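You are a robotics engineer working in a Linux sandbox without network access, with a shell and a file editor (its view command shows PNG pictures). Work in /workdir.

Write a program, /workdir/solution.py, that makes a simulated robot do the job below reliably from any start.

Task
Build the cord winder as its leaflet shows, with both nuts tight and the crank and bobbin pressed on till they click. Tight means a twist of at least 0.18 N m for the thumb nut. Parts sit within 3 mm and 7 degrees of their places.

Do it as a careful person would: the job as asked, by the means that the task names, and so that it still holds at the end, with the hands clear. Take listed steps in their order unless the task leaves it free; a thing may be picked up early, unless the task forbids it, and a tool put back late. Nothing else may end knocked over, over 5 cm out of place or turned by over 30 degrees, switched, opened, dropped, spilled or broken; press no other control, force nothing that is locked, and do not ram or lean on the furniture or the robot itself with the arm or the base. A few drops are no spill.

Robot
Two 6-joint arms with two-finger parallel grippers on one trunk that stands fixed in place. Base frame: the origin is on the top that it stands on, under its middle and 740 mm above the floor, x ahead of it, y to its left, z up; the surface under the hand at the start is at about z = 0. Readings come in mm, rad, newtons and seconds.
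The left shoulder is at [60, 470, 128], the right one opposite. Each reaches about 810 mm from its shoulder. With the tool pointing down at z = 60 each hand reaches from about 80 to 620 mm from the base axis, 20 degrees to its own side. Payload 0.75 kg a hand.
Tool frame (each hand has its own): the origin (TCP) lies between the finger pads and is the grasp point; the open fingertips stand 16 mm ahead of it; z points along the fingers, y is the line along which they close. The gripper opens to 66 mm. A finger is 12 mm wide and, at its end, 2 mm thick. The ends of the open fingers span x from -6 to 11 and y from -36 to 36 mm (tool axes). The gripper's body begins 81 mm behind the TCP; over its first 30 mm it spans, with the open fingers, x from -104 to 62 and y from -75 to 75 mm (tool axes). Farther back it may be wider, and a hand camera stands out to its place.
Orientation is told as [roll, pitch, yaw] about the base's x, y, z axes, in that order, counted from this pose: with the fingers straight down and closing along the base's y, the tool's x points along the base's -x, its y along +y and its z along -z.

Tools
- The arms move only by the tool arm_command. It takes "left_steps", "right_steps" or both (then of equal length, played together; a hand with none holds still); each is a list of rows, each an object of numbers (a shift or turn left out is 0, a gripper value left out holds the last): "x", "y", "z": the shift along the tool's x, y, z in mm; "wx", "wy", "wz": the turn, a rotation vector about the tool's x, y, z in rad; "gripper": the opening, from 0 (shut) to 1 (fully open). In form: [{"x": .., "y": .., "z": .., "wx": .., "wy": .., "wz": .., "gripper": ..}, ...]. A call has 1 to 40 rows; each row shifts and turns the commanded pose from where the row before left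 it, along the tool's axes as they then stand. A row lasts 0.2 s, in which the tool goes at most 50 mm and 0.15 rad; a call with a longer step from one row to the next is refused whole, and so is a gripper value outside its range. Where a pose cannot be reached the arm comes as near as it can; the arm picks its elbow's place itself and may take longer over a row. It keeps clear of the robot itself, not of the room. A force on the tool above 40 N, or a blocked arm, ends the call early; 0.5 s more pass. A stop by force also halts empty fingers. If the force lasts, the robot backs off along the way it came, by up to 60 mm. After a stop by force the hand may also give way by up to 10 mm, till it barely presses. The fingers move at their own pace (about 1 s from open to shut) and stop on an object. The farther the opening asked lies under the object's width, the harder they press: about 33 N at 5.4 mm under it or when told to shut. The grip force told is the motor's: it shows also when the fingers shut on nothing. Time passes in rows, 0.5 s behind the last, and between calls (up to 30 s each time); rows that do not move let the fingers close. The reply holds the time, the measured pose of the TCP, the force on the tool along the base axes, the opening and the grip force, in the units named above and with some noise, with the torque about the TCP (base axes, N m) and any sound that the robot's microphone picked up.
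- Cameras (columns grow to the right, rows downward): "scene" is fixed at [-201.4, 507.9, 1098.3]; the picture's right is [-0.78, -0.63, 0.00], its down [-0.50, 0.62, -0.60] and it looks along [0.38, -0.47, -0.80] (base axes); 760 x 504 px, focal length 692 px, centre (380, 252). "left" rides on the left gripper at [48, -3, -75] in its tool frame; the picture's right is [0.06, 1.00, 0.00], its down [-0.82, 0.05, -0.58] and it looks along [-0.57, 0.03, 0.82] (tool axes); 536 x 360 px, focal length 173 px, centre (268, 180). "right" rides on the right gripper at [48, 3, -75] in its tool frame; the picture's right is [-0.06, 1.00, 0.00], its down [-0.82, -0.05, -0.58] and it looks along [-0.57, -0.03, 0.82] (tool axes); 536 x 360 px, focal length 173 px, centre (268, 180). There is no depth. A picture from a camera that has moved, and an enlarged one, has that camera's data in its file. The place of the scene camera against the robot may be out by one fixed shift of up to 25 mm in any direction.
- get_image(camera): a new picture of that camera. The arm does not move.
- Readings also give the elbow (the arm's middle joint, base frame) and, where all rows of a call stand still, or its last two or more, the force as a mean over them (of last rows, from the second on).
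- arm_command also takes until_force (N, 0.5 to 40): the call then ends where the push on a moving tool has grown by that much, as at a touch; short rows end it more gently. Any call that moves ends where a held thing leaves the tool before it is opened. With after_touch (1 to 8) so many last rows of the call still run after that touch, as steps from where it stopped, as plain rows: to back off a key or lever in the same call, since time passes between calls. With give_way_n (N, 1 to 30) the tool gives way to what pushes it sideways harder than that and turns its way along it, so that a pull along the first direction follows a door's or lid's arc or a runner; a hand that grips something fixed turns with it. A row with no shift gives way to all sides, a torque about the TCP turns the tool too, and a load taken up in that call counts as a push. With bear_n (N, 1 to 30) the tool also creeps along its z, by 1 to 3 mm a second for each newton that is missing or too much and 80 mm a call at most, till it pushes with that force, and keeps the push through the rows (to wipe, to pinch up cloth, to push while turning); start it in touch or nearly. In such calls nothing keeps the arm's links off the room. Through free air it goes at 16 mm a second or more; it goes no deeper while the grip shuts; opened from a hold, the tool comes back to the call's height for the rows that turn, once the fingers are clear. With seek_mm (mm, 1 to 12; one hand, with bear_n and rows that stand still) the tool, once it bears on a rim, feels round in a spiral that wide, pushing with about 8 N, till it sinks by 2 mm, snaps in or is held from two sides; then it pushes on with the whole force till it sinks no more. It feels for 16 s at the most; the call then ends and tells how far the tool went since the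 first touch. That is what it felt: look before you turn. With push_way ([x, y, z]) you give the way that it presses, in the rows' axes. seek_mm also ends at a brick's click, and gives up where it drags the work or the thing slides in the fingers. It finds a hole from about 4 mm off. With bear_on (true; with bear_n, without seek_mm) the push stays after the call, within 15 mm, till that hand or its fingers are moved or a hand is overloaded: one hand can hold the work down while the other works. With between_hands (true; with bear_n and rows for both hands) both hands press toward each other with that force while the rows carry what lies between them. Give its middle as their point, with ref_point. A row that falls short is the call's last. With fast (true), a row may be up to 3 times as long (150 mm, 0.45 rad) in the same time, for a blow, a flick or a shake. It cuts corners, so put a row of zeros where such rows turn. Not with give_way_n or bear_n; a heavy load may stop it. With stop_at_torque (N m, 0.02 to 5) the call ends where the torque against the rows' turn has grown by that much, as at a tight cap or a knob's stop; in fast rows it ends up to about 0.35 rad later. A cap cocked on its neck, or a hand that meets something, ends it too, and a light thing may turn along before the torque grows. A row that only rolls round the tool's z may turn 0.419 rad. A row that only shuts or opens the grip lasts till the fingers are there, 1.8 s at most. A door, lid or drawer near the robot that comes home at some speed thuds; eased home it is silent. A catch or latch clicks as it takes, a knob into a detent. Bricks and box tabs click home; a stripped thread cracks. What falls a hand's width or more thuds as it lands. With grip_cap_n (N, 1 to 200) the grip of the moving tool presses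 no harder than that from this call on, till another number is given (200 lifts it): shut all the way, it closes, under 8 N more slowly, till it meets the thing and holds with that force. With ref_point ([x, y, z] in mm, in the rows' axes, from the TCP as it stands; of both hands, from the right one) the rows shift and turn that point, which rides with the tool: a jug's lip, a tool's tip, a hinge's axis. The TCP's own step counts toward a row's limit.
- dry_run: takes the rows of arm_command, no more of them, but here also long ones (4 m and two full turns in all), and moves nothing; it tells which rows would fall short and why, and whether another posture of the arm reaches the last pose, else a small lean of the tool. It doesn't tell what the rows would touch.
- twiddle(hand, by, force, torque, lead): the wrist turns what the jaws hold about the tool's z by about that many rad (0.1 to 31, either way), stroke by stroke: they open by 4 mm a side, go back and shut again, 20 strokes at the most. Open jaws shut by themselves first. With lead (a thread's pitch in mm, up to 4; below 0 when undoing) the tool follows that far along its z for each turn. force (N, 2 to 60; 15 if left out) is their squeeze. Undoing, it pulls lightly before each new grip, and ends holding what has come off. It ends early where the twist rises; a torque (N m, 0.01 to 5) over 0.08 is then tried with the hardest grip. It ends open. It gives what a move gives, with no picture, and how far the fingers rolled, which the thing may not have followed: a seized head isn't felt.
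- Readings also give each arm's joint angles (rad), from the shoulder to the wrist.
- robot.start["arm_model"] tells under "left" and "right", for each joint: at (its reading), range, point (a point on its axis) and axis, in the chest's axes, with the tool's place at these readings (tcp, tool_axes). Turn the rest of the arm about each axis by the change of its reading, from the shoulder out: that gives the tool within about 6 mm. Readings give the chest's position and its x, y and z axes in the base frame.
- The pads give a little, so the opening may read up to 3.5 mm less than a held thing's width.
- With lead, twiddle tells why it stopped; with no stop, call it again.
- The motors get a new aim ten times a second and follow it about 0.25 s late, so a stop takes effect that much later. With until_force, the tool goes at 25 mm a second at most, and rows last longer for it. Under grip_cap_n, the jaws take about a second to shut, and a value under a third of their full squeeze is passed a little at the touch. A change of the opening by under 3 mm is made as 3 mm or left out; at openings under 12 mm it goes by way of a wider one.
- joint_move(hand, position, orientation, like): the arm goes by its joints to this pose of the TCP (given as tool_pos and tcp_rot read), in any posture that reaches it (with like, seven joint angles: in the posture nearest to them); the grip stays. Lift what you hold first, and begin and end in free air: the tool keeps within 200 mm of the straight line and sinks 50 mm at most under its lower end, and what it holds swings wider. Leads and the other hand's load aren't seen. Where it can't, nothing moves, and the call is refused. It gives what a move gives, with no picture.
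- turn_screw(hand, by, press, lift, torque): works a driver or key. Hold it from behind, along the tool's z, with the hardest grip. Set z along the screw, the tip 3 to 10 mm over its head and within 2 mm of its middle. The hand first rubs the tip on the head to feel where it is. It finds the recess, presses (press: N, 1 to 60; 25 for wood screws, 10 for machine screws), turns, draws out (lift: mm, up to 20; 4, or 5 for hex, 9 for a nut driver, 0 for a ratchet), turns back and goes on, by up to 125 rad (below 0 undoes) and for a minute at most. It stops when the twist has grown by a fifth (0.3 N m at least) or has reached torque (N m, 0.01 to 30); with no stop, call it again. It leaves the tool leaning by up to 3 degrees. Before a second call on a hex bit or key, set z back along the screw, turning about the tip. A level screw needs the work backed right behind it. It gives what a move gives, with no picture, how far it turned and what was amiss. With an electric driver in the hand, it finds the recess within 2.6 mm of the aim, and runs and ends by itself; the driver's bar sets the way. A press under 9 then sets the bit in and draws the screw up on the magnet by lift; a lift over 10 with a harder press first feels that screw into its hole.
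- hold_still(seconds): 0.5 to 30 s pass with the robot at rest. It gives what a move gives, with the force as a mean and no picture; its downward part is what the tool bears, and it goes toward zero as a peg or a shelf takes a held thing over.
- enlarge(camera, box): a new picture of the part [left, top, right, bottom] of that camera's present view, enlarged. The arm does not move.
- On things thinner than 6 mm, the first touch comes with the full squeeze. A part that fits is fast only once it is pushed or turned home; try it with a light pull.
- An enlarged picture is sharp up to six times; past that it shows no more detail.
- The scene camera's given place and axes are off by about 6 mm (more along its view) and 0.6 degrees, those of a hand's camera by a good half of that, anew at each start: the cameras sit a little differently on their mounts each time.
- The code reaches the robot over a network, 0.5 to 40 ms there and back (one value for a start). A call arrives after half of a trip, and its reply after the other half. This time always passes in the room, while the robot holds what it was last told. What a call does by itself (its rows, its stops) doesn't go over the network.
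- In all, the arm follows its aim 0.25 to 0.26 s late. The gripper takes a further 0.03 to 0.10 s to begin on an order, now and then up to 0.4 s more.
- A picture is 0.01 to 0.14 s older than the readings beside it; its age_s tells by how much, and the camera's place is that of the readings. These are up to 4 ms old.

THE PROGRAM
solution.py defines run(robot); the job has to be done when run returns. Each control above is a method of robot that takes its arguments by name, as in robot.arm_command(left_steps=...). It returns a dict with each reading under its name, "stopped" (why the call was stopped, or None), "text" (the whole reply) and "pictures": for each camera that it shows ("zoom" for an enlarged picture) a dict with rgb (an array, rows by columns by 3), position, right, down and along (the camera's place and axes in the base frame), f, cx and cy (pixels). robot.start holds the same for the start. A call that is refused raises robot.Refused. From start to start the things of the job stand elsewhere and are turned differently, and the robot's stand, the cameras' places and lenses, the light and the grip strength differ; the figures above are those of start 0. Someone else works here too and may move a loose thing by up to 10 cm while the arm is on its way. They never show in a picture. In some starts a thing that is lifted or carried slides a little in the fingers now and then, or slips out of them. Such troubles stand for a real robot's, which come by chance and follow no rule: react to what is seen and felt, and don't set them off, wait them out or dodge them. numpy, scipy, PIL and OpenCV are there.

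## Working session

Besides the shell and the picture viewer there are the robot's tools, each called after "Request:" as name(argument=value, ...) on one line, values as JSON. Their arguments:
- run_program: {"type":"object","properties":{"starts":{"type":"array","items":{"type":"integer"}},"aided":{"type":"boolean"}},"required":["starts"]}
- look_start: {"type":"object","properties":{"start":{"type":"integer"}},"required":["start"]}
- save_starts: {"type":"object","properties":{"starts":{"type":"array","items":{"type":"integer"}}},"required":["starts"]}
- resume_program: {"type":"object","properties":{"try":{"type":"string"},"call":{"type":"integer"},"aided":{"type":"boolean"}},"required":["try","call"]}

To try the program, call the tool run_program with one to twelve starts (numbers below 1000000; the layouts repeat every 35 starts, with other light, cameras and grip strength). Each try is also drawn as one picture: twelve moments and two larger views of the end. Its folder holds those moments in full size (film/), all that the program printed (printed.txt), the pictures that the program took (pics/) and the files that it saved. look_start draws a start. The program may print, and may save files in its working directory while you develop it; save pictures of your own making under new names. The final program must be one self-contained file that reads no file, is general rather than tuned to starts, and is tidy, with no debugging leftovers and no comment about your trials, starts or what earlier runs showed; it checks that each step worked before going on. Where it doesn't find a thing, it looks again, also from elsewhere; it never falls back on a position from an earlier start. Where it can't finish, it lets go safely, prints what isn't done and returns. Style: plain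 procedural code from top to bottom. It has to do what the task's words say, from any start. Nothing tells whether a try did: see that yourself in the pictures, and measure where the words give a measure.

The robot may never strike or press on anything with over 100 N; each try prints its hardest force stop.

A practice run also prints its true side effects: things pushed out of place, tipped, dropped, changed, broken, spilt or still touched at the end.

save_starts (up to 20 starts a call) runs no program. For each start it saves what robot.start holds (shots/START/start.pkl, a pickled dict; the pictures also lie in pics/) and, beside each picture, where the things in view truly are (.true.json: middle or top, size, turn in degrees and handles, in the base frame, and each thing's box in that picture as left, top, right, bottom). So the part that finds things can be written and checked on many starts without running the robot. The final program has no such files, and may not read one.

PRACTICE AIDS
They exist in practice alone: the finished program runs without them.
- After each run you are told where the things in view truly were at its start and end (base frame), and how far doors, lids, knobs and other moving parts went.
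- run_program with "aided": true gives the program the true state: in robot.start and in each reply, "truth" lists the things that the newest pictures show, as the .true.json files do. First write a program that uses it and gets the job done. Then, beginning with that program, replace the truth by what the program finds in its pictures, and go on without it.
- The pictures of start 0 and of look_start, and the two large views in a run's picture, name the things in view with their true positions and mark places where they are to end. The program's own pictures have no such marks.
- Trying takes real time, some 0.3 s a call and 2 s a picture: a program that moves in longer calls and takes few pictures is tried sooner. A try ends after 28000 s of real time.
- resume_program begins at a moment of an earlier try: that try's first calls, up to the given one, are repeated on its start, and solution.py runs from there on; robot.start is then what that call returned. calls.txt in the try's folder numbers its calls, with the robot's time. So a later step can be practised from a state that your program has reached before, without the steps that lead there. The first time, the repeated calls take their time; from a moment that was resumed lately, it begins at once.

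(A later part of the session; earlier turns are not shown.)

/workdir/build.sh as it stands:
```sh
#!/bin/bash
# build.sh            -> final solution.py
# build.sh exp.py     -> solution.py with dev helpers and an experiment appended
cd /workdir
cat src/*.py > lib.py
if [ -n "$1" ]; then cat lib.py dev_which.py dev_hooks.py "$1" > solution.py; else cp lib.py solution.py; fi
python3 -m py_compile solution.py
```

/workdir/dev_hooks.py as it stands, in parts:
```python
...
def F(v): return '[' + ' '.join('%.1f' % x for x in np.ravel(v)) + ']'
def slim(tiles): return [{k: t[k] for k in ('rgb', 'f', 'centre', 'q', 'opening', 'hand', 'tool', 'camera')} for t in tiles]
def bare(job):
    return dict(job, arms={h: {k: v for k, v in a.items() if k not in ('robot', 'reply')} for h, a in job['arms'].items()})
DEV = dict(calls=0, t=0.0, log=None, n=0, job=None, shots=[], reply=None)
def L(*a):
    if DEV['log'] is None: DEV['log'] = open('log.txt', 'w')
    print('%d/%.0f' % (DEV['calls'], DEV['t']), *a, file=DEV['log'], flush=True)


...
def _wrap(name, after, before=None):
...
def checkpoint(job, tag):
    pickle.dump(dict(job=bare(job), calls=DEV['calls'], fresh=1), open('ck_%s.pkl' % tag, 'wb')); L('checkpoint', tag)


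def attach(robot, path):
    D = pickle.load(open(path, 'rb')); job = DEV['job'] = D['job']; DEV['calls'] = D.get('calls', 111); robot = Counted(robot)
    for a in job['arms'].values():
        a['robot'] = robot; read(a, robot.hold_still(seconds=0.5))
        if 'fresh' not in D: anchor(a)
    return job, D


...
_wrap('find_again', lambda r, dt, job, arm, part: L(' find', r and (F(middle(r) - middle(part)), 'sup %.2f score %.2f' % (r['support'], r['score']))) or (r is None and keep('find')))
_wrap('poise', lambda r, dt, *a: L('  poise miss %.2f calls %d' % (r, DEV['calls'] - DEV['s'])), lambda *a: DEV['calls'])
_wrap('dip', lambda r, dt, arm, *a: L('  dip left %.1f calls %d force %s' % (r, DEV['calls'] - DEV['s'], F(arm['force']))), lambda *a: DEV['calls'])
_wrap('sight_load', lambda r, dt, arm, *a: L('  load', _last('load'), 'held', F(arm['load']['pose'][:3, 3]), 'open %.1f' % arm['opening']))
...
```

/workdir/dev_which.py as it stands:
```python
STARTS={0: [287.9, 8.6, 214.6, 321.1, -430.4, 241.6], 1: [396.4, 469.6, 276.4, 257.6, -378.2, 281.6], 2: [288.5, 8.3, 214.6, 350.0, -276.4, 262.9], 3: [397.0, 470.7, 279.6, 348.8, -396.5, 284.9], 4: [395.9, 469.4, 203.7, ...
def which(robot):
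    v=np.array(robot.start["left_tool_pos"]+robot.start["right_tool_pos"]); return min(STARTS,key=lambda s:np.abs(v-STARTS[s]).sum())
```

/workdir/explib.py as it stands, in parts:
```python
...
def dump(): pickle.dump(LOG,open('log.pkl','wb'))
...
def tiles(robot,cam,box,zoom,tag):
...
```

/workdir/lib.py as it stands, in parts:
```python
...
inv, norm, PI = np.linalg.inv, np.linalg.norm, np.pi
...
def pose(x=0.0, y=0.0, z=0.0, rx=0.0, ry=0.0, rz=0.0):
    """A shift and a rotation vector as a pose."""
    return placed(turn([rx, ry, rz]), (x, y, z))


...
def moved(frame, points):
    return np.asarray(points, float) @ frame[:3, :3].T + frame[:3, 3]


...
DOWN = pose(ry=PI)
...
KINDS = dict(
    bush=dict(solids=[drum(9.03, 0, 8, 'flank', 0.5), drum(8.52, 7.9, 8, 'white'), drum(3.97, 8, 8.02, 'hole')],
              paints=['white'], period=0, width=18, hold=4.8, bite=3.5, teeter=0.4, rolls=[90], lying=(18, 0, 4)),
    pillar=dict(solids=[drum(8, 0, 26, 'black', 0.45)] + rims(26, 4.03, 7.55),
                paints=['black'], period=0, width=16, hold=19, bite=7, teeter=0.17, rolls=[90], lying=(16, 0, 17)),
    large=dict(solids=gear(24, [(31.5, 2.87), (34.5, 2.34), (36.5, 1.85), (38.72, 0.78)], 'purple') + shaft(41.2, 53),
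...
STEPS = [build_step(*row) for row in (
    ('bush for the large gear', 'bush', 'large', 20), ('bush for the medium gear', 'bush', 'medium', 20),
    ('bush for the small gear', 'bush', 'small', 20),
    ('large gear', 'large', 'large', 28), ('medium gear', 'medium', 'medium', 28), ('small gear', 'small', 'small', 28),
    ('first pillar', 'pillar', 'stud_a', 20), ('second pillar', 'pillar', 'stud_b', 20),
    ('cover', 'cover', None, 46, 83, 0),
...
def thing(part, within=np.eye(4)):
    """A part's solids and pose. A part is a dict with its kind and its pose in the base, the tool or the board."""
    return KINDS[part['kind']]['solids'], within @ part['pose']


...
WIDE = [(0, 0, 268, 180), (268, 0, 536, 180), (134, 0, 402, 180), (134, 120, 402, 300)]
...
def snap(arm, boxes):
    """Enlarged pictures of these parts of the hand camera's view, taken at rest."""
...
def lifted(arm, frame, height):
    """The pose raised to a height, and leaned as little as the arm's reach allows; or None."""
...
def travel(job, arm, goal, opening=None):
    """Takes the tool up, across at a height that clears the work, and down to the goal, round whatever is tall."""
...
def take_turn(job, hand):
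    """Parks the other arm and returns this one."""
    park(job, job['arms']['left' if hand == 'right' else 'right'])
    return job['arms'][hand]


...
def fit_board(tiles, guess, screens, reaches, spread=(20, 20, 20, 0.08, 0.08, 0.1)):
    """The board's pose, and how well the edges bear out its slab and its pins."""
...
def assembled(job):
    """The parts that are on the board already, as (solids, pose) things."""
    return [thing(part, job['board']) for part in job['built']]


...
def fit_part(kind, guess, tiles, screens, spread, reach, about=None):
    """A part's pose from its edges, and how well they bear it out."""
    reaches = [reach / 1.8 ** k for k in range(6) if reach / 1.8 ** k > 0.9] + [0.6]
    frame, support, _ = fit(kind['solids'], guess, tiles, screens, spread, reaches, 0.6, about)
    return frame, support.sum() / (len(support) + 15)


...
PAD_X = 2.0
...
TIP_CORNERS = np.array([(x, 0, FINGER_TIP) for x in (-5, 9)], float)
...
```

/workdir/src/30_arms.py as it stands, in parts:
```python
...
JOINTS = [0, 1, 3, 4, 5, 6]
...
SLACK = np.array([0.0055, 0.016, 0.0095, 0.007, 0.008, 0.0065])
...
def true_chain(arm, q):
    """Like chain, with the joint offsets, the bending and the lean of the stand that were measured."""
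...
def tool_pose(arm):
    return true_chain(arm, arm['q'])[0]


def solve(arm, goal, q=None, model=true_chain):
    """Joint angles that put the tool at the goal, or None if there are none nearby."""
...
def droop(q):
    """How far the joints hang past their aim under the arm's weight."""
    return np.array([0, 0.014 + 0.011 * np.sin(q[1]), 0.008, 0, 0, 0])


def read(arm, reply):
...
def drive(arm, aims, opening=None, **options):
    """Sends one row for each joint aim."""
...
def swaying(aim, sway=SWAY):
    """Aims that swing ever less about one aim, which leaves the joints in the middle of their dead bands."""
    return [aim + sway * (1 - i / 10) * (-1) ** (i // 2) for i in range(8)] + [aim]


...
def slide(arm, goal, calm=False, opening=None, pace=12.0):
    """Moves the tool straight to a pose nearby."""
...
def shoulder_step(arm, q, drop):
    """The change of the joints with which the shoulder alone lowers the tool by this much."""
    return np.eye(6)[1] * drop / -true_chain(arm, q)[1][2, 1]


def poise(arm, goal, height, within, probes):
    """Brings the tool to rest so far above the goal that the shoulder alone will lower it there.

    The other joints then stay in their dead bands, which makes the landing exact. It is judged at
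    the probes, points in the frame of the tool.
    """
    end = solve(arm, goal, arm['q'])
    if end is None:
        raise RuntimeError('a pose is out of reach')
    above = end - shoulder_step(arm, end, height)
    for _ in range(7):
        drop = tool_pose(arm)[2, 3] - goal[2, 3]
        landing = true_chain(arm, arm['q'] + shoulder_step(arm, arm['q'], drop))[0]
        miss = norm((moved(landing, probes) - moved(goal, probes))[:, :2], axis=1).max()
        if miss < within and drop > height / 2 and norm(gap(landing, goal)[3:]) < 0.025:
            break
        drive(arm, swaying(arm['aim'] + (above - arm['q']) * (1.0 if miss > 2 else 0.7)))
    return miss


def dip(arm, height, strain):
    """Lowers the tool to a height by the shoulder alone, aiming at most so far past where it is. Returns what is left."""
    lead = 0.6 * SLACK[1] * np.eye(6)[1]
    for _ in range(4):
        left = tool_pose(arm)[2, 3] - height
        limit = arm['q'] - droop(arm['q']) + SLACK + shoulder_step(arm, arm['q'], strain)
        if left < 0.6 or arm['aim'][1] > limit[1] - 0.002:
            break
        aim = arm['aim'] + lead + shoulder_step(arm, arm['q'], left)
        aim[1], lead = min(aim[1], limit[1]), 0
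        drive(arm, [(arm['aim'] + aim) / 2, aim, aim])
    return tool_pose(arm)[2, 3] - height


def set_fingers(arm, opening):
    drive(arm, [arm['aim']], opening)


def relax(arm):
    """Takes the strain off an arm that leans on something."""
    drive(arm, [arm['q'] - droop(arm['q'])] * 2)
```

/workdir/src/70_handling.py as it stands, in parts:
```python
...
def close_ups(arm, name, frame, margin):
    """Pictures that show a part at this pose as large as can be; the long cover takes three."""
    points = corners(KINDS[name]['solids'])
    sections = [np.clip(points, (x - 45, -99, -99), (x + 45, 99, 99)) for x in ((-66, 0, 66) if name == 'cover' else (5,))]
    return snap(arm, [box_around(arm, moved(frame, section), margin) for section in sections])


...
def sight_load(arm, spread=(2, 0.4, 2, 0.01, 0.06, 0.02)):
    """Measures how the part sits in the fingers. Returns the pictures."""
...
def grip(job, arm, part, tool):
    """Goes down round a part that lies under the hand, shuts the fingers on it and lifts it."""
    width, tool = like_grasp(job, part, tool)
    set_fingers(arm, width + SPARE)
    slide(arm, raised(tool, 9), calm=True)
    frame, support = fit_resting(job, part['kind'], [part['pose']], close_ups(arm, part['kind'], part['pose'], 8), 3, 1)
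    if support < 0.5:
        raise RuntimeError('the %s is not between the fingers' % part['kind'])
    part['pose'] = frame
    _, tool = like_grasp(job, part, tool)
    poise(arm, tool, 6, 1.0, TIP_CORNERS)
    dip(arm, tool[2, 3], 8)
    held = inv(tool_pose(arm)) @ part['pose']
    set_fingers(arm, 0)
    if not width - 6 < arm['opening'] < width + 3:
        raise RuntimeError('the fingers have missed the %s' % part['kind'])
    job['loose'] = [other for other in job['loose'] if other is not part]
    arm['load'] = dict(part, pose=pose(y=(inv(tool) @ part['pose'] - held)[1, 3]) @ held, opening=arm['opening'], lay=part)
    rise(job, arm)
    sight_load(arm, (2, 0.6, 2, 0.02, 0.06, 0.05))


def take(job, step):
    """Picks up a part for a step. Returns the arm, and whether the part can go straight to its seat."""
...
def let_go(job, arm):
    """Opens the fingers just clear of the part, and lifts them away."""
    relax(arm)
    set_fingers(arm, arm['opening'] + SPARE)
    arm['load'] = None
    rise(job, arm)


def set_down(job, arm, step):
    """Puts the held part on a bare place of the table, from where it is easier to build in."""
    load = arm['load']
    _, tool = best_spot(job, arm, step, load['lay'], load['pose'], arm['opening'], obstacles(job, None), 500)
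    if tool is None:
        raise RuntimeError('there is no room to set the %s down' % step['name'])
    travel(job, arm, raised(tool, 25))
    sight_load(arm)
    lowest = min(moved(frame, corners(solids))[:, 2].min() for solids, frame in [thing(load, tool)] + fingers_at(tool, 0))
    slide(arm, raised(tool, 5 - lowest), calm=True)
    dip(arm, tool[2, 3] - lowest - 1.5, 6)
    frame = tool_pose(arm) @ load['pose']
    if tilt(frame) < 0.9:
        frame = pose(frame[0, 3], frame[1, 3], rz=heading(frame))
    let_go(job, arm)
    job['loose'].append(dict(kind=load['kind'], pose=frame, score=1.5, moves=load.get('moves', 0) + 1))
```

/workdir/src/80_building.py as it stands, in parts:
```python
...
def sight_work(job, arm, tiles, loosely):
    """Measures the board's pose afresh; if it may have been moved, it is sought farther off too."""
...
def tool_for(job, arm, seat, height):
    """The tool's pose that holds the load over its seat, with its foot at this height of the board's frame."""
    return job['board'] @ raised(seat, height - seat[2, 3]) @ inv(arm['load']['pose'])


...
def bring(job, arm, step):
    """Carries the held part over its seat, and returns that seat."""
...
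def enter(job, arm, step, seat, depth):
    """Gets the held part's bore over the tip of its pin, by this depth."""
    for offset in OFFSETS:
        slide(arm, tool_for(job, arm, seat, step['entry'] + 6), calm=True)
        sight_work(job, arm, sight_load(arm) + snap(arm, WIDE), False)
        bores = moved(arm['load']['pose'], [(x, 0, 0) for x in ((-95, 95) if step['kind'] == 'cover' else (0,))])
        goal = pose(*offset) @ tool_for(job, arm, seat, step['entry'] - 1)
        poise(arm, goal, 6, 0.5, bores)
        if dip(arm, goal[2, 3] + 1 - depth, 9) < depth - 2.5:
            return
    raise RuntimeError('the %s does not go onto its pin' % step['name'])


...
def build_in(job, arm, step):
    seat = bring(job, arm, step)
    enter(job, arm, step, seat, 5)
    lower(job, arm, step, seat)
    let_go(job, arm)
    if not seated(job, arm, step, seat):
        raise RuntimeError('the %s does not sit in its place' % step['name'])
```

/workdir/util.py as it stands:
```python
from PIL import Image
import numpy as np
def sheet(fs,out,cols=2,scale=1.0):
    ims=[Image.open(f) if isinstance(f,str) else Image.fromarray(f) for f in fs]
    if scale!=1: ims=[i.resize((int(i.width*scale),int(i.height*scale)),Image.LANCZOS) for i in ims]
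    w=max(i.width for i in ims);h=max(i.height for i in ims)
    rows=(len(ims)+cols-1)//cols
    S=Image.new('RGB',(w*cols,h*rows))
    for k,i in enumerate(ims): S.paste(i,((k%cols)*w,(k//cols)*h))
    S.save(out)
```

View /workdir/pics/c.png

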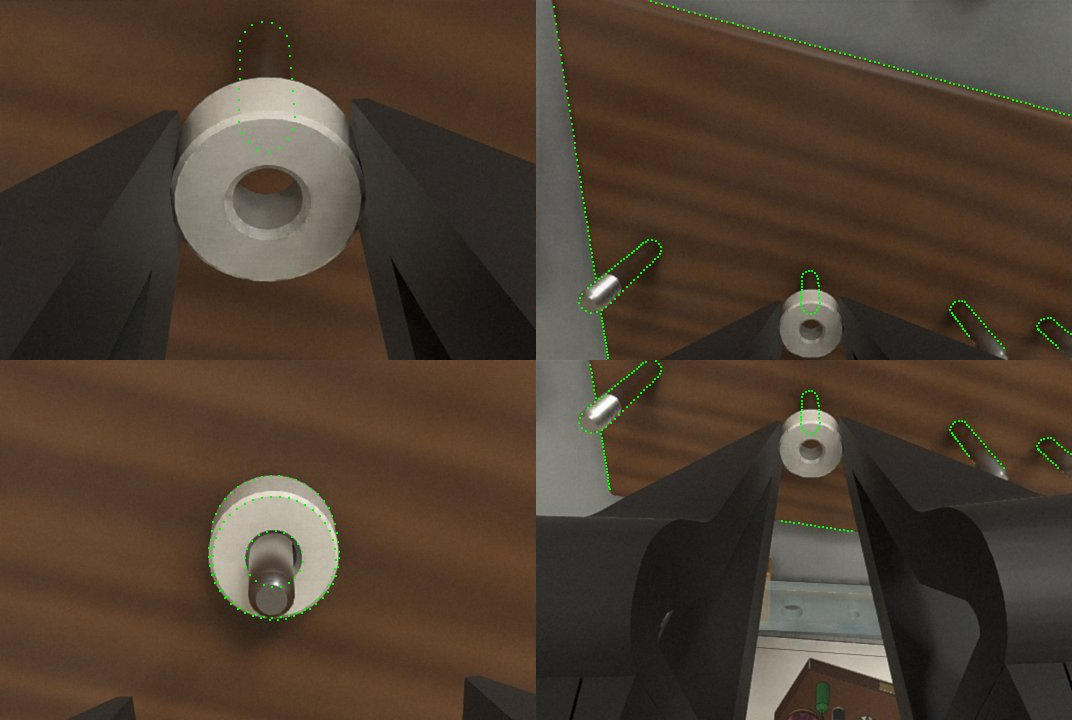

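```bash
cd /workdir && python3 - <<'E'
s=open('src/30_arms.py').read()
a=s.index('def dip('); b=s.index('def set_fingers')
s=s[:a]+'''def lag(arm):
    """How far the tool stands above the place that the joints aim at; it presses harder the more it does."""
    return tool_pose(arm)[2, 3] - true_chain(arm, arm['aim'] + droop(arm['q']))[0][2, 3]


def dip(arm, height, most):
    """Lowers the tool to a height by the shoulder alone, with at most this lag. Returns how far above it stays."""
    lead = 3.0
    for _ in range(4):
        left = tool_pose(arm)[2, 3] - height
        if left < 0.6 or lag(arm) > most - 1:
            break
        step = shoulder_step(arm, arm['q'], min(left + lead, most - lag(arm)))
        drive(arm, [arm['aim'] + step * share for share in (0.5, 1, 1)])
        lead = 0.0
    return tool_pose(arm)[2, 3] - height


'''+s[b:]
open('src/30_arms.py','w').write(s)
s=open('src/70_handling.py').read()
s=s.replace("dip(arm, tool[2, 3], 8)","dip(arm, tool[2, 3], 12)").replace("lowest - 1.5, 6)","lowest - 1.5, 10)")
open('src/70_handling.py','w').write(s)
s=open('src/80_building.py').read()
s=s.replace("1 - depth, 9)","1 - depth, 14)")
open('src/80_building.py','w').write(s)
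s=open('dev_hooks.py').read()
s=s.replace("""_wrap('poise', lambda r, dt, *a: L(""","""_wrap('poise', lambda r, dt, *a: DEV.update(goal=a[1], probes=a[4]) or L(""")
s=s.replace("""L('  dip left %.1f calls %d force %s' % (r, DEV['calls'] - DEV['s'], F(arm['force'])))""","""L('  dip left %.1f calls %d force %s lag %.1f' % (r, DEV['calls'] - DEV['s'], F(arm['force']), lag(arm)), 'off', F(DEV['goal'][:3, :3].T @ ((moved(tool_pose(arm), DEV['probes']) - moved(DEV['goal'], DEV['probes'])).mean(0) * (1, 1, 0)))[:-5] if 'goal' in DEV else '')""")
s+='''

def _entered(r, dt, job, arm, step, seat, depth):
    if not DEV.get('probe'): return
    load = arm['load']; tiles = close_ups(arm, load['kind'], tool_pose(arm) @ load['pose'], 8); wide = snap(arm, WIDE); tool = tiles[0]['tool']
    frame, sup = fit_part(KINDS[load['kind']], tool @ load['pose'], tiles, [], (2, 0.4, 2, 0.01, 0.06, 0.02), 2.5, tool @ pose(PAD_X, 0, 10))
    board = fit_board(tiles + wide, job['board'], assembled(job) + [thing(load, tool)], (1.5, 0.8), (0.7, 0.7, 0.5, 0.003, 0.003, 0.004))[0]
    def off(b, f):
        d = f[:3, 3] - moved(b, np.r_[seat[:2, 3], (inv(b) @ f)[2, 3]]); return F((tool[:3, :3].T @ d)[:2])
    L('  entered: pred', off(job['board'], tool @ load['pose']), 'seen', off(board, frame), 'board moved', F(tool[:3, :3].T @ (moved(board, seat[:3, 3]) - moved(job['board'], seat[:3, 3]))), 'load moved', F((inv(tool) @ frame - load['pose'])[:3, 3]))
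    pickle.dump(dict(tiles=slim(tiles + wide), job=bare(job), seat=seat, hand=arm['hand']), open('in_%d.pkl' % DEV['calls'], 'wb'))
_wrap('enter', _entered)
_wrap('set_fingers', lambda r, dt, arm, o: o == 0 and L('  shut to %.1f force %.1f' % (arm['opening'], arm['reply'][arm['hand'] + '_grip_force'])))
'''
open('dev_hooks.py','w').write(s)
E
cat > exp.py <<'E'


def run(robot):
    job, D = attach(robot, '/workdir/runs/015_start2/ck_272.pkl')
    DEV['probe'] = 1
    fails = 0
    while len(job['built']) < 8 and fails < 4:
        step = STEPS[len(job['built'])]
        checkpoint(job, str(DEV['calls']))
        try:
            arm, direct = take(job, step)
            if direct: build_in(job, arm, step)
            else: set_down(job, arm, step)
        except RuntimeError as e:
            print(e); fails += 1
            for a in job['arms'].values():
                if a['load']: job['loose'].append(a['load']['lay']); let_go(job, a)
    checkpoint(job, str(DEV['calls']))
E
./build.sh exp.py
```

```text
(no output)
```

Request:
resume_program(try="runs/015_start2", call=272)

```text
start 2: the program ran to its end; ended at 785 s after 309 calls; force stops 0; side effects: none; picture: runs/016_start2/film.png
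truly, at the start (base frame, mm): winder base middle [284.0, -79.0, 33.0], turned 86.0 degrees; white bush middle [64.0, -330.0, 4.0], turned -68.0 degrees; white bush middle [69.0, -129.0, 4.0], turned 162.0 degrees; white bush middle [394.0, -274.0, 4.0], turned -113.0 degrees; large gear middle [255.0, 254.0, 27.0], turned -5.0 degrees; medium gear middle [323.0, 117.0, 9.0], turned -89.0 degrees; small gear middle [448.0, 153.0, 28.0], turned 24.0 degrees; black pillar middle [90.0, -292.0, 13.0], turned -150.0 degrees; black pillar middle [329.0, -438.0, 13.0], turned -58.0 degrees; gear cover middle [409.0, -79.0, 15.0], turned -87.0 degrees; cord spool middle [255.0, -264.0, 25.0], turned 95.0 degrees; cord guide middle [264.0, 166.0, 28.0], turned -69.0 degrees; thumb nut middle [178.0, -108.0, 7.0], turned -108.0 degrees; thumb nut middle [156.0, -334.0, 7.0], turned -126.0 degrees; crank middle [203.0, 134.0, 10.0], turned -20.0 degrees; empty bobbin middle [372.0, -364.0, 15.0], turned 176.0 degrees
truly, at the end (base frame, mm): winder base middle [283.0, -80.0, 33.0], turned 86.0 degrees; white bush middle [286.0, -48.0, 24.0], turned 138.0 degrees; large gear middle [279.0, -143.0, 55.0], turned -139.0 degrees; medium gear middle [283.0, -85.0, 37.0], turned 35.0 degrees; small gear middle [286.0, -49.0, 56.0], turned -94.0 degrees; black pillar middle [288.0, -8.0, 33.0], turned 27.0 degrees; black pillar middle [276.0, -198.0, 33.0], turned 23.0 degrees; gear cover middle [409.0, -79.0, 15.0], turned -87.0 degrees; cord spool middle [255.0, -264.0, 25.0], turned 95.0 degrees; cord guide middle [264.0, 166.0, 28.0], turned -69.0 degrees; thumb nut middle [178.0, -108.0, 7.0], turned -108.0 degrees; thumb nut middle [156.0, -334.0, 7.0], turned -126.0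 degrees; crank middle [203.0, 134.0, 10.0], turned -20.0 degrees; empty bobbin middle [372.0, -364.0, 15.0], turned 176.0 degrees; cover rest middle [409.0, -82.0, 6.0], turned -87.0 degrees; pink peg bar middle [286.0, 374.0, 13.0], turned -92.0 degrees
```

```bash
cd /workdir/runs/016_start2 && cut -c1-220 log.txt
```

```text
274/391 checkpoint 274
274/391 choose large gear [258.6 254.8 25.4] score 1.68 left lean 29 direct 1s
278/406  find ('[0.5 0.5 1.3]', 'sup 0.81 score 1.76')
284/417   poise miss 0.64 calls 2
285/418   dip left -0.3 calls 1 force [-1.1 2.2 2.7] lag 2.5 off [0.8 -0.3 
286/419   shut to 16.6 force 30.4
290/424   load sup 0.78 d [-0.2 -0.1 0.5 0.2 0.2 -0.2] held [8.7 0.1 25.8] open 16.6
293/433   load sup 0.79 d [-0.2 0.3 0.1 0.1 0.2 -0.0] held [9.0 -0.0 25.5] open 16.6
298/434   board slab 0.82 pins 0.44 d [-0.4 0.8 -1.0 0.0 -0.2 -0.0]
301/438   load sup 0.79 d [-0.1 0.0 0.1 -0.1 0.1 -0.1] held [9.0 -0.1 25.5] open 16.6
306/439   board slab 0.83 pins 0.57 d [-0.1 -0.4 0.1 0.0 0.0 -0.0]
313/456   poise miss 1.43 calls 7
316/459   dip left -2.8 calls 3 force [-4.6 13.6 -1.0] lag 5.8 off [0.5 -0.1 
323/461   entered: pred [0.6 -0.1] seen [0.5 -0.0] board moved [0.2 0.0 -0.1] load moved [0.1 0.1 -0.1]
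325/464   lowered to 0.2 calls 2 force [-1.8 5.0 1.8]
331/470  seated True sup 0.82 d [-0.2 -0.4 0.5 -0.1 -0.0 0.0]
331/470 checkpoint 331
331/470 choose medium gear [327.0 117.6 8.7] score 1.57 left lean 20 direct 1s
334/480  find ('[-1.2 0.4 -0.6]', 'sup 0.79 score 1.55')
340/491   poise miss 0.81 calls 2
342/493   dip left -0.8 calls 2 force [-1.3 0.6 2.8] lag 5.7 off [0.5 -0.3 
343/495   shut to 16.8 force 31.0
347/500   load sup 0.79 d [0.2 -0.2 0.2 -0.3 0.2 -3.5] held [6.5 0.1 25.6] open 16.8
350/508   load sup 0.79 d [-0.1 0.2 0.1 0.2 0.2 -0.0] held [6.7 0.0 25.5] open 16.8
355/510   board slab 0.84 pins 0.61 d [-0.0 -0.4 0.3 0.2 -0.3 -0.0]
358/514   load sup 0.79 d [-0.0 0.1 0.0 0.1 0.0 -0.0] held [6.8 0.0 25.5] open 16.8
363/515   board slab 0.83 pins 0.50 d [-0.1 0.1 0.0 -0.0 0.1 0.0]
365/520   poise miss 0.31 calls 2
368/524   dip left 4.4 calls 3 force [-3.9 9.5 5.9] lag 13.6 off [-1.2 -0.7
371/527   load sup 0.79 d [0.0 -0.0 0.0 -0.0 0.0 0.0] held [6.8 0.0 25.4] open 16.8
376/528   board slab 0.84 pins 0.52 d [0.0 -0.1 -0.3 0.0 0.0 0.1]
383/545   poise miss 2.09 calls 7
386/549   dip left -0.5 calls 3 force [-4.3 10.5 -0.4] lag 6.6 off [0.6 -0.4 
393/551   entered: pred [0.7 -0.4] seen [0.6 -0.1] board moved [0.1 -0.3 -0.2] load moved [0.0 0.0 -0.0]
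397/556   lowered to 0.1 calls 4 force [2.9 -10.2 4.4]
403/563  seated True sup 0.79 d [-0.4 0.5 0.8 -0.3 -0.1 -0.2]
403/563 checkpoint 403
403/563 choose small gear [453.2 154.1 26.9] score 1.52 left lean 11 direct 1s
406/572  find ('[-1.4 -1.2 0.9]', 'sup 0.78 score 1.66')
413/586   poise miss 0.65 calls 3
416/589   dip left 0.2 calls 3 force [0.1 -0.7 2.8] lag 7.7 off [0.6 -1.5 
417/590   shut to 16.8 force 30.4
421/595   load sup 0.78 d [0.1 0.1 0.6 -0.1 0.0 0.9] held [4.0 0.1 26.0] open 16.8
424/605   load sup 0.79 d [0.1 0.3 0.3 -0.2 0.0 0.3] held [4.2 0.1 25.6] open 16.8
429/606   board slab 0.84 pins 0.66 d [0.4 -0.3 -0.1 -0.4 -0.2 -0.1]
432/611   load sup 0.79 d [-0.0 -0.1 -0.2 0.2 -0.1 -0.0] held [4.1 0.1 25.8] open 16.8
437/612   board slab 0.83 pins 0.59 d [-0.5 0.3 -0.0 -0.0 0.1 -0.0]
444/628   poise miss 0.67 calls 7
448/633   dip left -1.2 calls 4 force [-5.2 11.1 -0.5] lag 5.1 off [0.7 -0.0 
455/635   entered: pred [0.7 -0.1] seen [0.5 -0.3] board moved [0.2 0.3 -0.0] load moved [-0.0 0.0 0.0]
457/638   lowered to -0.1 calls 2 force [3.5 -5.9 1.5]
463/644  seated True sup 0.80 d [0.8 0.3 0.8 -0.4 0.3 0.0]
463/644 checkpoint 463
463/644 choose first pillar [334.9 -438.6 13.2] score 1.43 right lean -0 direct 1s
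467/656  find ('[-0.8 -0.1 0.0]', 'sup 0.65 score 1.30')
472/665   poise miss 0.50 calls 1
473/666   dip left -0.6 calls 1 force [-3.4 -0.9 1.1] lag 1.0 off [-0.1 1.7
474/667   shut to 14.7 force 30.8
478/672   load sup 0.75 d [0.2 -0.2 -0.0 0.1 0.0 -0.2] held [1.9 -0.2 27.4] open 14.7
481/680   load sup 0.72 d [-0.0 -0.0 -0.1 -0.1 0.0 -0.0] held [1.9 -0.2 27.4] open 14.7
486/681   board slab 0.82 pins 0.65 d [1.8 -0.3 0.5 0.5 0.4 0.1]
489/685   load sup 0.72 d [-0.0 0.0 0.0 0.1 0.0 -0.0] held [1.9 -0.2 27.4] open 14.7
494/686   board slab 0.81 pins 0.64 d [-0.0 0.1 -0.1 -0.0 -0.0 -0.0]
496/691   poise miss 0.45 calls 2
500/696   dip left 0.5 calls 4 force [-1.3 -1.9 14.8] lag 12.6 off [-5.3 -0.3 
507/698   entered: pred [-4.8 -0.3] seen [0.7 -0.0] board moved [0.2 -0.2 0.1] load moved [5.8 0.1 -6.3]
520/715   lowered to -1.8 calls 13 force [-0.9 -1.5 -5.0]
526/722  seated True sup 0.61 d [-0.5 -2.2 0.6 0.1 -0.2 -1.0]
526/722 checkpoint 526
526/722 choose second pillar [97.9 -295.1 12.8] score 1.16 right lean 11 direct 0s
529/728  find ('[-3.8 2.8 0.8]', 'sup 0.65 score 1.36')
534/737   poise miss 0.93 calls 1
535/738   dip left -0.2 calls 1 force [0.5 -0.9 2.6] lag 3.9 off [0.6 -0.4
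536/739   shut to 14.7 force 31.1
540/744   load sup 0.73 d [0.1 0.5 0.7 0.1 0.2 0.0] held [-2.7 -0.1 27.2] open 14.7
544/756   load sup 0.72 d [0.0 -0.0 0.1 -0.0 0.0 -0.0] held [-2.7 -0.1 27.1] open 14.7
549/757   board slab 0.84 pins 0.71 d [-1.5 0.4 0.5 -0.3 -0.1 -0.1]
552/761   load sup 0.74 d [0.0 0.0 0.1 -0.0 0.0 -0.1] held [-2.7 -0.1 27.1] open 14.7
557/762   board slab 0.83 pins 0.70 d [0.1 0.1 -0.0 -0.0 0.0 0.0]
557/762   poise miss 0.33 calls 0
560/766   dip left -0.1 calls 3 force [2.3 3.2 2.5] lag 7.1 off [-0.3 -0.4 
567/768   entered: pred [-0.4 -0.4] seen [-0.4 -0.5] board moved [-0.1 0.1 0.1] load moved [-0.0 0.0 0.0]
575/778   lowered to -0.2 calls 8 force [1.0 2.0 0.5]
581/785  seated True sup 0.56 d [0.3 0.4 0.3 -0.2 0.2 -0.1]
581/785 checkpoint 581
```

```bash
cd /workdir && cat > exp.py <<'E'


def run(robot):
    job, D = attach(robot, '/workdir/runs/016_start2/ck_581.pkl')
    data = []
    def rec(arm, tag, end):
        r = arm['reply']; h = arm['hand']
        data.append(dict(tag=tag, hand=h, q=arm['q'], raw=np.array(r[h + '_joint angles'])[JOINTS], aim=arm['aim'], end=end, t=r['t'], force=arm['force'], J=true_chain(arm, end)[1]))
    for hand, spots in (('right', [(330, -438), (276, -198)]), ('left', [(283, -85), (300, 150)])):
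        arm = take_turn(job, hand)
        for x, y in spots:
            T = lifted(arm, pose(x, y, 120, rz=-0.5 * np.sign(arm['shoulder'][1])) @ DOWN, 120)
            travel(job, arm, T); end = solve(arm, T, arm['q']); rec(arm, 'travel', end)
            for k in range(5):
                drive(arm, swaying(arm['aim'] + (end - arm['q']) * 0.7)); rec(arm, 'sway', end)
                if k % 2:
                    read(arm, arm['robot'].hold_still(seconds=0.5)); rec(arm, 'hold', end)
                    read(arm, arm['robot'].hold_still(seconds=2)); rec(arm, 'hold', end)
                if k > 1:
                    base = arm['aim']
                    for _ in range(2):
                        step = shoulder_step(arm, arm['q'], 7)
                        drive(arm, [arm['aim'] + step * s for s in (0.5, 1, 1)]); rec(arm, 'dip', end)
                    drive(arm, swaying(base)); rec(arm, 'back', end)
    pickle.dump(data, open('d.pkl', 'wb'))
E
./build.sh exp.py
```

```text
(no output)
```

Request:
resume_program(try="runs/016_start2", call=581)

```text
start 2: the program ran to its end; ended at 945 s after 79 calls; force stops 0; side effects: none; picture: runs/017_start2/film.png
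truly, at the start (base frame, mm): winder base middle [284.0, -79.0, 33.0], turned 86.0 degrees; white bush middle [64.0, -330.0, 4.0], turned -68.0 degrees; white bush middle [69.0, -129.0, 4.0], turned 162.0 degrees; white bush middle [394.0, -274.0, 4.0], turned -113.0 degrees; large gear middle [255.0, 254.0, 27.0], turned -5.0 degrees; medium gear middle [323.0, 117.0, 9.0], turned -89.0 degrees; small gear middle [448.0, 153.0, 28.0], turned 24.0 degrees; black pillar middle [90.0, -292.0, 13.0], turned -150.0 degrees; black pillar middle [329.0, -438.0, 13.0], turned -58.0 degrees; gear cover middle [409.0, -79.0, 15.0], turned -87.0 degrees; cord spool middle [255.0, -264.0, 25.0], turned 95.0 degrees; cord guide middle [264.0, 166.0, 28.0], turned -69.0 degrees; thumb nut middle [178.0, -108.0, 7.0], turned -108.0 degrees; thumb nut middle [156.0, -334.0, 7.0], turned -126.0 degrees; crank middle [203.0, 134.0, 10.0], turned -20.0 degrees; empty bobbin middle [372.0, -364.0, 15.0], turned 176.0 degrees
truly, at the end (base frame, mm): winder base middle [283.0, -79.0, 33.0], turned 86.0 degrees; white bush middle [285.0, -48.0, 24.0], turned 137.0 degrees; large gear middle [279.0, -142.0, 55.0], turned -139.0 degrees; medium gear middle [283.0, -85.0, 37.0], turned 35.0 degrees; small gear middle [285.0, -48.0, 56.0], turned -90.0 degrees; black pillar middle [288.0, -7.0, 33.0], turned 26.0 degrees; black pillar middle [275.0, -197.0, 33.0], turned 20.0 degrees; gear cover middle [409.0, -79.0, 15.0], turned -87.0 degrees; cord spool middle [255.0, -264.0, 25.0], turned 95.0 degrees; cord guide middle [264.0, 166.0, 28.0], turned -69.0 degrees; thumb nut middle [178.0, -108.0, 7.0], turned -108.0 degrees; thumb nut middle [156.0, -334.0, 7.0], turned -126.0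 degrees; crank middle [203.0, 134.0, 10.0], turned -20.0 degrees; empty bobbin middle [372.0, -364.0, 15.0], turned 176.0 degrees; pink peg bar middle [286.0, 374.0, 13.0], turned -92.0 degrees; yellow peg bar middle [336.0, 378.0, 13.0], turned 91.0 degrees
```

```bash
cd /workdir && python3 - <<'E'
from dv import *
d=pickle.load(open('runs/017_start2/d.pkl','rb'))
f=lambda v:' '.join('%5.1f'%x for x in v)
for r in d[:38]+d[38:57]:
    if r['tag']=='travel': print(r['hand'],r['end'])
    print('%-6s'%r['tag'],f(1000*(r['q']-r['end'])),'|',f(1000*(r['aim']+droop(r['q'])-r['q'])),'|',f(r['J'][:3]@(r['q']-r['end'])))
print('raw-q sd',1000*np.std([r['raw']-r['q'] for r in d],axis=0))
E
```

```text
right [ 0.11 -0.22  2.18  0.03  1.2  -0.44]
travel  -1.1   2.2   5.5  -2.8  -1.3   3.1 |   1.1  -2.1  -5.5   2.8   1.3  -3.1 |  -1.4  -1.0  -2.1
sway    -0.9  -7.8   2.5   1.2   3.5   1.9 |   1.7   6.2  -6.3   0.8  -2.6  -4.0 |  -1.4  -0.2   1.4
sway     1.6   0.5   2.8   2.9   1.1   1.7 |  -0.1   3.4  -8.3  -1.8  -2.6  -5.1 |  -1.2   0.8  -0.9
hold     1.9   0.8   2.2   2.9   1.4   2.0 |  -0.5   3.2  -7.7  -1.8  -3.0  -5.4 |  -1.1   0.9  -0.8
hold     1.2  -0.1   2.3   3.8   0.4   0.9 |   0.2   4.0  -7.8  -2.7  -2.0  -4.4 |  -0.9   0.9  -0.6
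sway    -1.6  -1.3   1.6   2.2   0.6  -0.2 |   2.2   5.3  -8.7  -3.8  -2.4  -3.9 |  -0.6  -0.1  -0.1
dip     -0.4  19.7   2.3   2.4  -4.5  -2.1 |   0.9  10.3  -9.4  -3.9   2.6  -2.0 |  -0.1   0.3  -6.0
dip      0.3  44.8   0.4   2.0  -2.7   0.1 |   0.3  11.2  -7.6  -3.6   0.9  -4.2 |  -0.1   0.5 -12.3
back     0.5  -1.3  -2.0   3.1   2.4  -0.4 |   0.1   5.2  -5.1  -4.6  -4.2  -3.7 |   0.1   0.7   0.9
sway     2.9   2.1   2.2  -3.4  -3.7   4.3 |  -2.7   2.8  -7.9  -0.3   0.2  -8.1 |   0.0   0.2  -1.2
hold     3.0   1.9   2.7  -3.4  -4.1   4.3 |  -2.7   3.0  -8.4  -0.3   0.6  -8.1 |  -0.1   0.2  -1.3
hold     3.4   1.4   3.5  -3.4  -4.4   4.7 |  -3.2   3.5  -9.2  -0.3   0.9  -8.5 |  -0.3   0.3  -1.4
dip      5.8  21.4   2.7   2.7  -6.8   3.8 |  -5.5   9.4  -8.4  -6.4   3.3  -7.6 |   0.1   2.1  -6.6
dip      4.1  44.3   2.4   3.2  -6.1   3.3 |  -3.8  12.5  -8.1  -6.9   2.6  -7.1 |  -0.1   1.7 -12.7
back    -3.0   5.8  -0.6   2.7  -0.6  -5.9 |   3.2  -0.9  -5.1  -6.4  -2.9   2.1 |   0.3  -0.3  -1.4
sway     4.0  -4.7   0.0  -6.4   1.6  11.5 |  -1.6   5.4  -5.3   0.8  -4.6 -11.2 |  -0.3  -0.1   1.3
dip      2.8  10.9   2.1   1.9  -1.5   5.2 |  -0.4  15.7  -7.4  -7.5  -1.5  -4.9 |  -0.6   1.0  -3.6
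dip      3.9  40.5   2.1  -0.0  -2.5   7.4 |  -1.6  12.2  -7.4  -5.6  -0.6  -7.1 |  -0.7   1.0 -11.6
back     4.5   1.2   0.1  -6.2   0.1  10.0 |  -2.2  -0.4  -5.4   0.6  -3.2  -9.7 |  -0.1   0.1  -0.4
right [0.89 0.02 1.91 0.03 1.23 0.34]
travel  -2.5   0.8  -5.6   6.8   1.9   1.4 |   2.5  -0.8   5.6  -6.8  -1.9  -1.4 |   0.5   1.3   1.3
sway    -1.4   2.8   1.2   5.2  -2.0  -4.2 |   3.1  -3.3   2.7 -10.0   0.7   3.3 |  -0.4   0.3  -1.3
sway    -1.6  -1.4   1.7  -2.1   3.1   0.1 |   4.3  -1.1   1.4  -6.3  -3.1   1.9 |   0.0  -1.5   0.0
hold    -1.4  -1.2   1.4  -2.1   3.2   0.3 |   4.1  -1.3   1.7  -6.3  -3.1   1.7 |   0.0  -1.4   0.0
hold    -1.3  -0.8   0.1  -2.1   4.0   0.5 |   4.0  -1.7   2.9  -6.3  -3.9   1.5 |   0.1  -1.2   0.2
sway     5.7  -3.8   1.4   0.8  -1.6   2.4 |  -2.1   1.9   1.6  -7.7  -1.1  -0.7 |  -1.7   1.3   1.0
dip      5.0   4.6   0.8   3.2  -0.7   5.8 |  -1.4  13.7   2.2 -10.1  -2.0  -4.2 |  -1.9   1.3  -1.8
dip      5.7  25.1   2.5   2.1  -3.4   8.5 |  -2.1  13.5   0.5  -9.1   0.6  -6.8 |  -2.0   1.2  -9.4
back     2.0  -7.0   7.0  -0.6  -7.8   4.1 |   1.5   5.0  -4.0  -6.3   5.1  -2.4 |  -0.8  -0.0   0.5
sway    -0.7  -1.3  -0.3  -0.6   3.4  -3.5 |   2.9   4.2  -1.6  -5.9  -0.7   2.3 |  -0.1  -0.7   0.5
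hold     0.7  -0.2  -1.9   3.1   4.8  -3.3 |   1.5   3.2  -0.1  -9.6  -2.0   2.1 |  -0.9   0.2   0.6
hold     1.0  -1.0  -1.0   2.5   2.8  -2.7 |   1.1   3.9  -0.9  -8.9   0.0   1.5 |  -0.8   0.3   0.6
dip      0.1  12.4  -1.6   2.1   0.9  -3.8 |   2.1  10.9  -0.3  -8.6   1.9   2.6 |  -0.2   0.4  -3.8
dip      0.5  30.3  -0.3   2.8   0.5  -1.9 |   1.7  13.3  -1.6  -9.3   2.3   0.7 |  -0.7   0.2 -10.5
back     0.2   3.5  -4.2  -0.7  -0.7  -4.6 |   2.0  -0.5   2.2  -5.8   3.4   3.4 |   0.9   1.0  -0.1
sway    -1.9   0.7  -0.3   0.3   3.0   4.0 |   3.9  -0.2   1.2  -6.4   0.2  -2.0 |   0.1  -0.8  -0.2
dip      1.3  14.1  -0.1   2.2  -0.4   6.4 |   0.7   6.8   1.1  -8.3   3.7  -4.4 |  -0.7   0.5  -4.8
dip      2.6  33.6   0.4   2.4  -0.2   7.2 |  -0.6   7.6   0.6  -8.5   3.5  -5.2 |  -1.3   0.6 -11.8
back    -0.0  -0.4  -2.8  -3.1   6.9   3.1 |   2.0   0.9   3.8  -2.9  -3.6  -1.1 |   0.1  -0.8   0.9
left [1.18 0.64 1.01 0.01 1.15 0.72]
travel  -6.7  11.7 -13.2   0.1  10.9  -1.6 |   6.7 -11.6  13.2  -0.1 -10.9   1.6 |   3.9   0.9  -2.9
sway    -2.4  -3.1   6.2   0.7  -0.6  -2.8 |   7.1  -5.1   3.1  -0.8  -7.0   3.9 |   0.8   1.6  -0.4
sway     0.4   7.7  -3.6  -0.5   0.4   2.7 |   5.9 -13.6   8.6  -0.1  -7.6   0.3 |   0.1  -0.6  -3.3
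hold     0.7   8.2  -5.8  -0.6   2.2   3.1 |   5.6 -14.1  10.8   0.1  -9.3  -0.0 |  -0.0  -0.8  -2.9
hold     0.7   6.9  -5.8  -1.2   1.3   2.8 |   5.7 -12.9  10.7   0.6  -8.4   0.3 |   0.2  -0.9  -2.1
sway     2.9   0.6  -6.2  -2.8   3.1   1.6 |   3.0 -11.4  15.2   3.1 -11.1  -0.5 |  -0.8  -1.1   1.7
dip      2.9   0.9  -7.4  -0.2  -0.9   0.0 |   3.0  -0.1  16.4   0.4  -7.2   1.1 |  -0.9  -2.2   2.3
dip      3.5   7.3  -5.3  -0.9  -2.5   2.1 |   2.3   5.2  14.3   1.2  -5.6  -1.0 |  -1.2  -2.1  -2.3
back     4.4  -3.0   2.9  -5.2  -3.2   6.5 |   1.5  -7.9   6.1   5.5  -4.8  -5.4 |  -1.5  -0.6   1.0
sway    -3.9  -0.3   7.8   6.1  -4.1  -8.6 |   6.7  -8.4  -0.8  -2.2  -1.7   5.2 |   0.8   1.3  -2.4
hold    -2.2  -0.1   7.1   4.8  -5.1  -8.8 |   5.0  -8.6  -0.1  -0.9  -0.7   5.3 |   0.2   0.7  -2.2
hold    -2.1   0.1   5.0   4.7  -3.2  -8.7 |   4.9  -8.8   1.9  -0.8  -2.6   5.2 |   0.2   0.6  -1.7
dip     -1.8   0.3   4.7   5.5  -4.4  -6.8 |   4.6   2.7   2.3  -1.6  -1.4   3.4 |  -0.0   0.2  -1.6
dip     -2.3   8.0   5.8   7.4  -6.3  -8.8 |   5.2   6.7   1.1  -3.5   0.5   5.3 |   0.0   0.1  -6.5
back    -1.3   0.1   4.1   0.7  -7.4  -2.7 |   4.1  -8.8   2.8   3.2   1.6  -0.7 |   0.8  -0.2  -1.1
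sway    -0.3   3.6  -5.5   2.1   9.2  -1.1 |   4.0 -12.4   9.6   1.3  -9.9  -0.4 |  -0.4   0.5  -0.8
dip      1.3   3.0  -2.3   0.9   0.4   0.6 |   2.4  -0.1   6.4   2.5  -1.0  -2.2 |  -0.7  -0.7  -1.0
dip      1.3   5.7   2.5   1.3  -2.3   1.4 |   2.4   8.9   1.5   2.1   1.7  -2.9 |  -1.0  -0.2  -4.2
back    -0.5   5.7  -6.2  -0.3   9.9  -0.3 |   4.2 -14.4  10.3   3.7 -10.5  -1.2 |   0.1   0.7  -1.8
raw-q sd [0.76 0.8  1.13 0.84 1.08 1.11]
```

```bash
cd /workdir && python3 - <<'E'
s=open('src/30_arms.py').read()
a=s.index('def poise('); b=s.index('def set_fingers')
s=s[:a]+'''def poise(arm, goal, height, within, probes):
    """Brings the tool to rest so far above the goal that the shoulder alone will lower it there.

    The other joints then stay in their dead bands, which makes the landing exact. It is judged at
    the probes, points in the frame of the tool.
    """
    end = solve(arm, goal, arm['q'])
    if end is None:
        raise RuntimeError('a pose is out of reach')
    above = end - shoulder_step(arm, end, height)
    onset = np.eye(6)[1] * 0.6 * SLACK[1] + shoulder_step(arm, end, 3)
    aim = arm['aim'] + above - arm['q']
    for count in range(8):
        drive(arm, swaying(aim - onset + 0.4 * SLACK * np.eye(6)[1]) + [aim + 0.4 * SLACK * np.eye(6)[1]] * 2)
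        drop = tool_pose(arm)[2, 3] - goal[2, 3]
        landing = true_chain(arm, arm['q'] + shoulder_step(arm, arm['q'], drop))[0]
        miss = norm((moved(landing, probes) - moved(goal, probes))[:, :2], axis=1).max()
        if miss < within * (1 + count / 6) and drop > 1.5:
            break
        aim = aim + (above - arm['q']) * max(0.35, 0.9 / (count + 1), min(miss / 4, 0.9))
    return miss


def springiness(arm):
    """How far the tool gives way upward for each newton."""
    levers = true_chain(arm, arm['q'])[1][2]
    return levers[1] ** 2 / 265e3 + levers[2] ** 2 / 227e3 + levers[4] ** 2 / 37e3


def dip(arm, height, force):
    """Goes on lowering the tool by the shoulder alone, to a height or till it presses with about this force.

    Returns how far above the height it stays.
    """
    spare = force * springiness(arm) + 1
    for _ in range(6):
        before = tool_pose(arm)[2, 3]
        stride = min(before - height, spare)
        if stride < 0.7:
            break
        step = shoulder_step(arm, arm['q'], stride)
        drive(arm, [arm['aim'] + step] * 2)
        spare -= stride - (before - tool_pose(arm)[2, 3])
    return tool_pose(arm)[2, 3] - height


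def wiggle(arm, size):
    """Circles the tool's tip with the wrist, ever wider and then back."""
    widths = np.r_[np.linspace(0.35, 1, 14), np.linspace(0.9, 0, 5)]
    drive(arm, [arm['aim'] + size * width * np.array([0, 0, 0, 0.045 * np.cos(k * PI / 3), 0.025 * np.sin(k * PI / 3), 0])
                for k, width in enumerate(widths)])


'''+s[b:]
open('src/30_arms.py','w').write(s)
s=open('src/70_handling.py').read()
s=s.replace("dip(arm, tool[2, 3], 12)","dip(arm, tool[2, 3], 4)").replace("lowest - 1.5, 10)","lowest - 1.5, 4)").replace("poise(arm, tool, 6, 1.0, TIP_CORNERS)","poise(arm, tool, 5, 1.2, TIP_CORNERS)")
open('src/70_handling.py','w').write(s)
s=open('src/80_building.py').read()
s=s.replace("1 - depth, 14)","1 - depth, 4)").replace("poise(arm, goal, 6, 0.5, bores)","poise(arm, goal, 5, 0.5, bores)")
open('src/80_building.py','w').write(s)
s=open('dev_hooks.py').read()
s=s.replace(" lag %.1f'","'").replace(", lag(arm))",")")
open('dev_hooks.py','w').write(s)
E
cat > exp.py <<'E'


def run(robot):
    job, D = attach(robot, '/workdir/runs/016_start2/ck_526.pkl')
    step = STEPS[7]
    arm, direct = take(job, step)
    seat = bring(job, arm, step)
    for r in (1.2, 2.0, 2.8):
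        for a in np.arange(4) * PI / 2:
            slide(arm, tool_for(job, arm, seat, step['entry'] + 8), calm=True)
            sight_work(job, arm, sight_load(arm) + snap(arm, WIDE), False)
            bores = moved(arm['load']['pose'], [(0, 0, 0)])
            centre = tool_for(job, arm, seat, step['entry'] - 1)
            goal = pose(r * np.cos(a), r * np.sin(a)) @ centre
            c = DEV['calls']; miss = poise(arm, goal, 5, 0.5, bores); c = DEV['calls'] - c
            off = lambda: F((moved(tool_pose(arm), bores) - moved(centre, bores))[0] - (0, 0, 1))
            o0 = off(); left = dip(arm, goal[2, 3] - 4, 4); txt = 'RES r %.1f a %.0f calls %d %s -> %s f %.1f' % (r, a * 57.3, c, o0, off(), arm['force'][2])
            if left > 2.5:
                wiggle(arm, 1); txt += ' wiggle %s f %.1f' % (off(), arm['force'][2])
                dip(arm, goal[2, 3] - 4, 3); txt += ' then %s' % off()
            L(txt)
            relax(arm)
E
./build.sh exp.py
```

```text
(no output)
```

Request:
resume_program(try="runs/016_start2", call=526)

```text
start 2: the program crashed; ended at 759 s after 26 calls; force stops 0; side effects: cw pillar1 is still touched; picture: runs/018_start2/film.png
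truly, at the start (base frame, mm): winder base middle [284.0, -79.0, 33.0], turned 86.0 degrees; white bush middle [64.0, -330.0, 4.0], turned -68.0 degrees; white bush middle [69.0, -129.0, 4.0], turned 162.0 degrees; white bush middle [394.0, -274.0, 4.0], turned -113.0 degrees; large gear middle [255.0, 254.0, 27.0], turned -5.0 degrees; medium gear middle [323.0, 117.0, 9.0], turned -89.0 degrees; small gear middle [448.0, 153.0, 28.0], turned 24.0 degrees; black pillar middle [90.0, -292.0, 13.0], turned -150.0 degrees; black pillar middle [329.0, -438.0, 13.0], turned -58.0 degrees; gear cover middle [409.0, -79.0, 15.0], turned -87.0 degrees; cord spool middle [255.0, -264.0, 25.0], turned 95.0 degrees; cord guide middle [264.0, 166.0, 28.0], turned -69.0 degrees; thumb nut middle [178.0, -108.0, 7.0], turned -108.0 degrees; thumb nut middle [156.0, -334.0, 7.0], turned -126.0 degrees; crank middle [203.0, 134.0, 10.0], turned -20.0 degrees; empty bobbin middle [372.0, -364.0, 15.0], turned 176.0 degrees
truly, at the end (base frame, mm): winder base middle [283.0, -87.0, 33.0], turned 86.0 degrees; white bush middle [285.0, -55.0, 24.0], turned 137.0 degrees; large gear middle [278.0, -149.0, 55.0], turned -139.0 degrees; medium gear middle [282.0, -92.0, 37.0], turned 36.0 degrees; small gear middle [285.0, -55.0, 56.0], turned -92.0 degrees; black pillar middle [291.0, -6.0, 105.0], turned 24.0 degrees; black pillar middle [270.0, -187.0, 43.0], turned -6.0 degrees; gear cover middle [409.0, -79.0, 15.0], turned -87.0 degrees; cord spool middle [255.0, -264.0, 25.0], turned 95.0 degrees; cord guide middle [264.0, 166.0, 28.0], turned -69.0 degrees; thumb nut middle [178.0, -108.0, 7.0], turned -108.0 degrees; thumb nut middle [156.0, -334.0, 7.0], turned -126.0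 degrees; crank middle [203.0, 134.0, 10.0], turned -20.0 degrees; empty bobbin middle [372.0, -364.0, 15.0], turned 176.0 degrees; cover rest middle [409.0, -82.0, 6.0], turned -87.0 degrees; pink peg bar middle [286.0, 374.0, 13.0], turned -92.0 degrees
Traceback (most recent call last):
  File "solution.py", line 1640, in run
    seat = bring(job, arm, step)
  File "solution.py", line 1472, in bring
    sight_work(job, arm, snap(arm, WIDE), True)
    ~~~~~~~~~~^^^^^^^^^^^^^^^^^^^^^^^^^^^^^^^^^
  File "solution.py", line 1567, in g
    try: r = f(*a, **k)
             ~^^^^^^^^^
  File "solution.py", line 1452, in sight_work
    raise RuntimeError('the base is not where it was')
RuntimeError: the base is not where it was
```

```bash
cd /workdir/runs/018_start2 && grep -E "RES|load|board|!!" log.txt | cut -c1-200 | sed 's/^[0-9/]* *//' | awk '/^load/{l=$0; sub(/.*held/,"held",l); next} /^board/{b=$0; sub(/.* d /,"",b); next} {print l, b; print}'
```

```text
held [-1.3 -0.1 28.4] open 14.7 
!! sight_work the base is not where it was
```

```bash
cd /workdir && sed -i 's/ck_526/ck_463/; s/STEPS\[7\]/STEPS[6]/' exp.py && ./build.sh exp.py
cat > res.sh <<'E'
grep -E "RES|load|board|!!" $1/log.txt | cut -c1-200 | sed 's/^[0-9/]* *//' | awk '/^load/{l=$0; sub(/.*held/,"held",l); next} /^board/{b=$0; sub(/.* d /,"",b); next} {print "    ", l, b; print}'
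E
```

```text
(no output)
```

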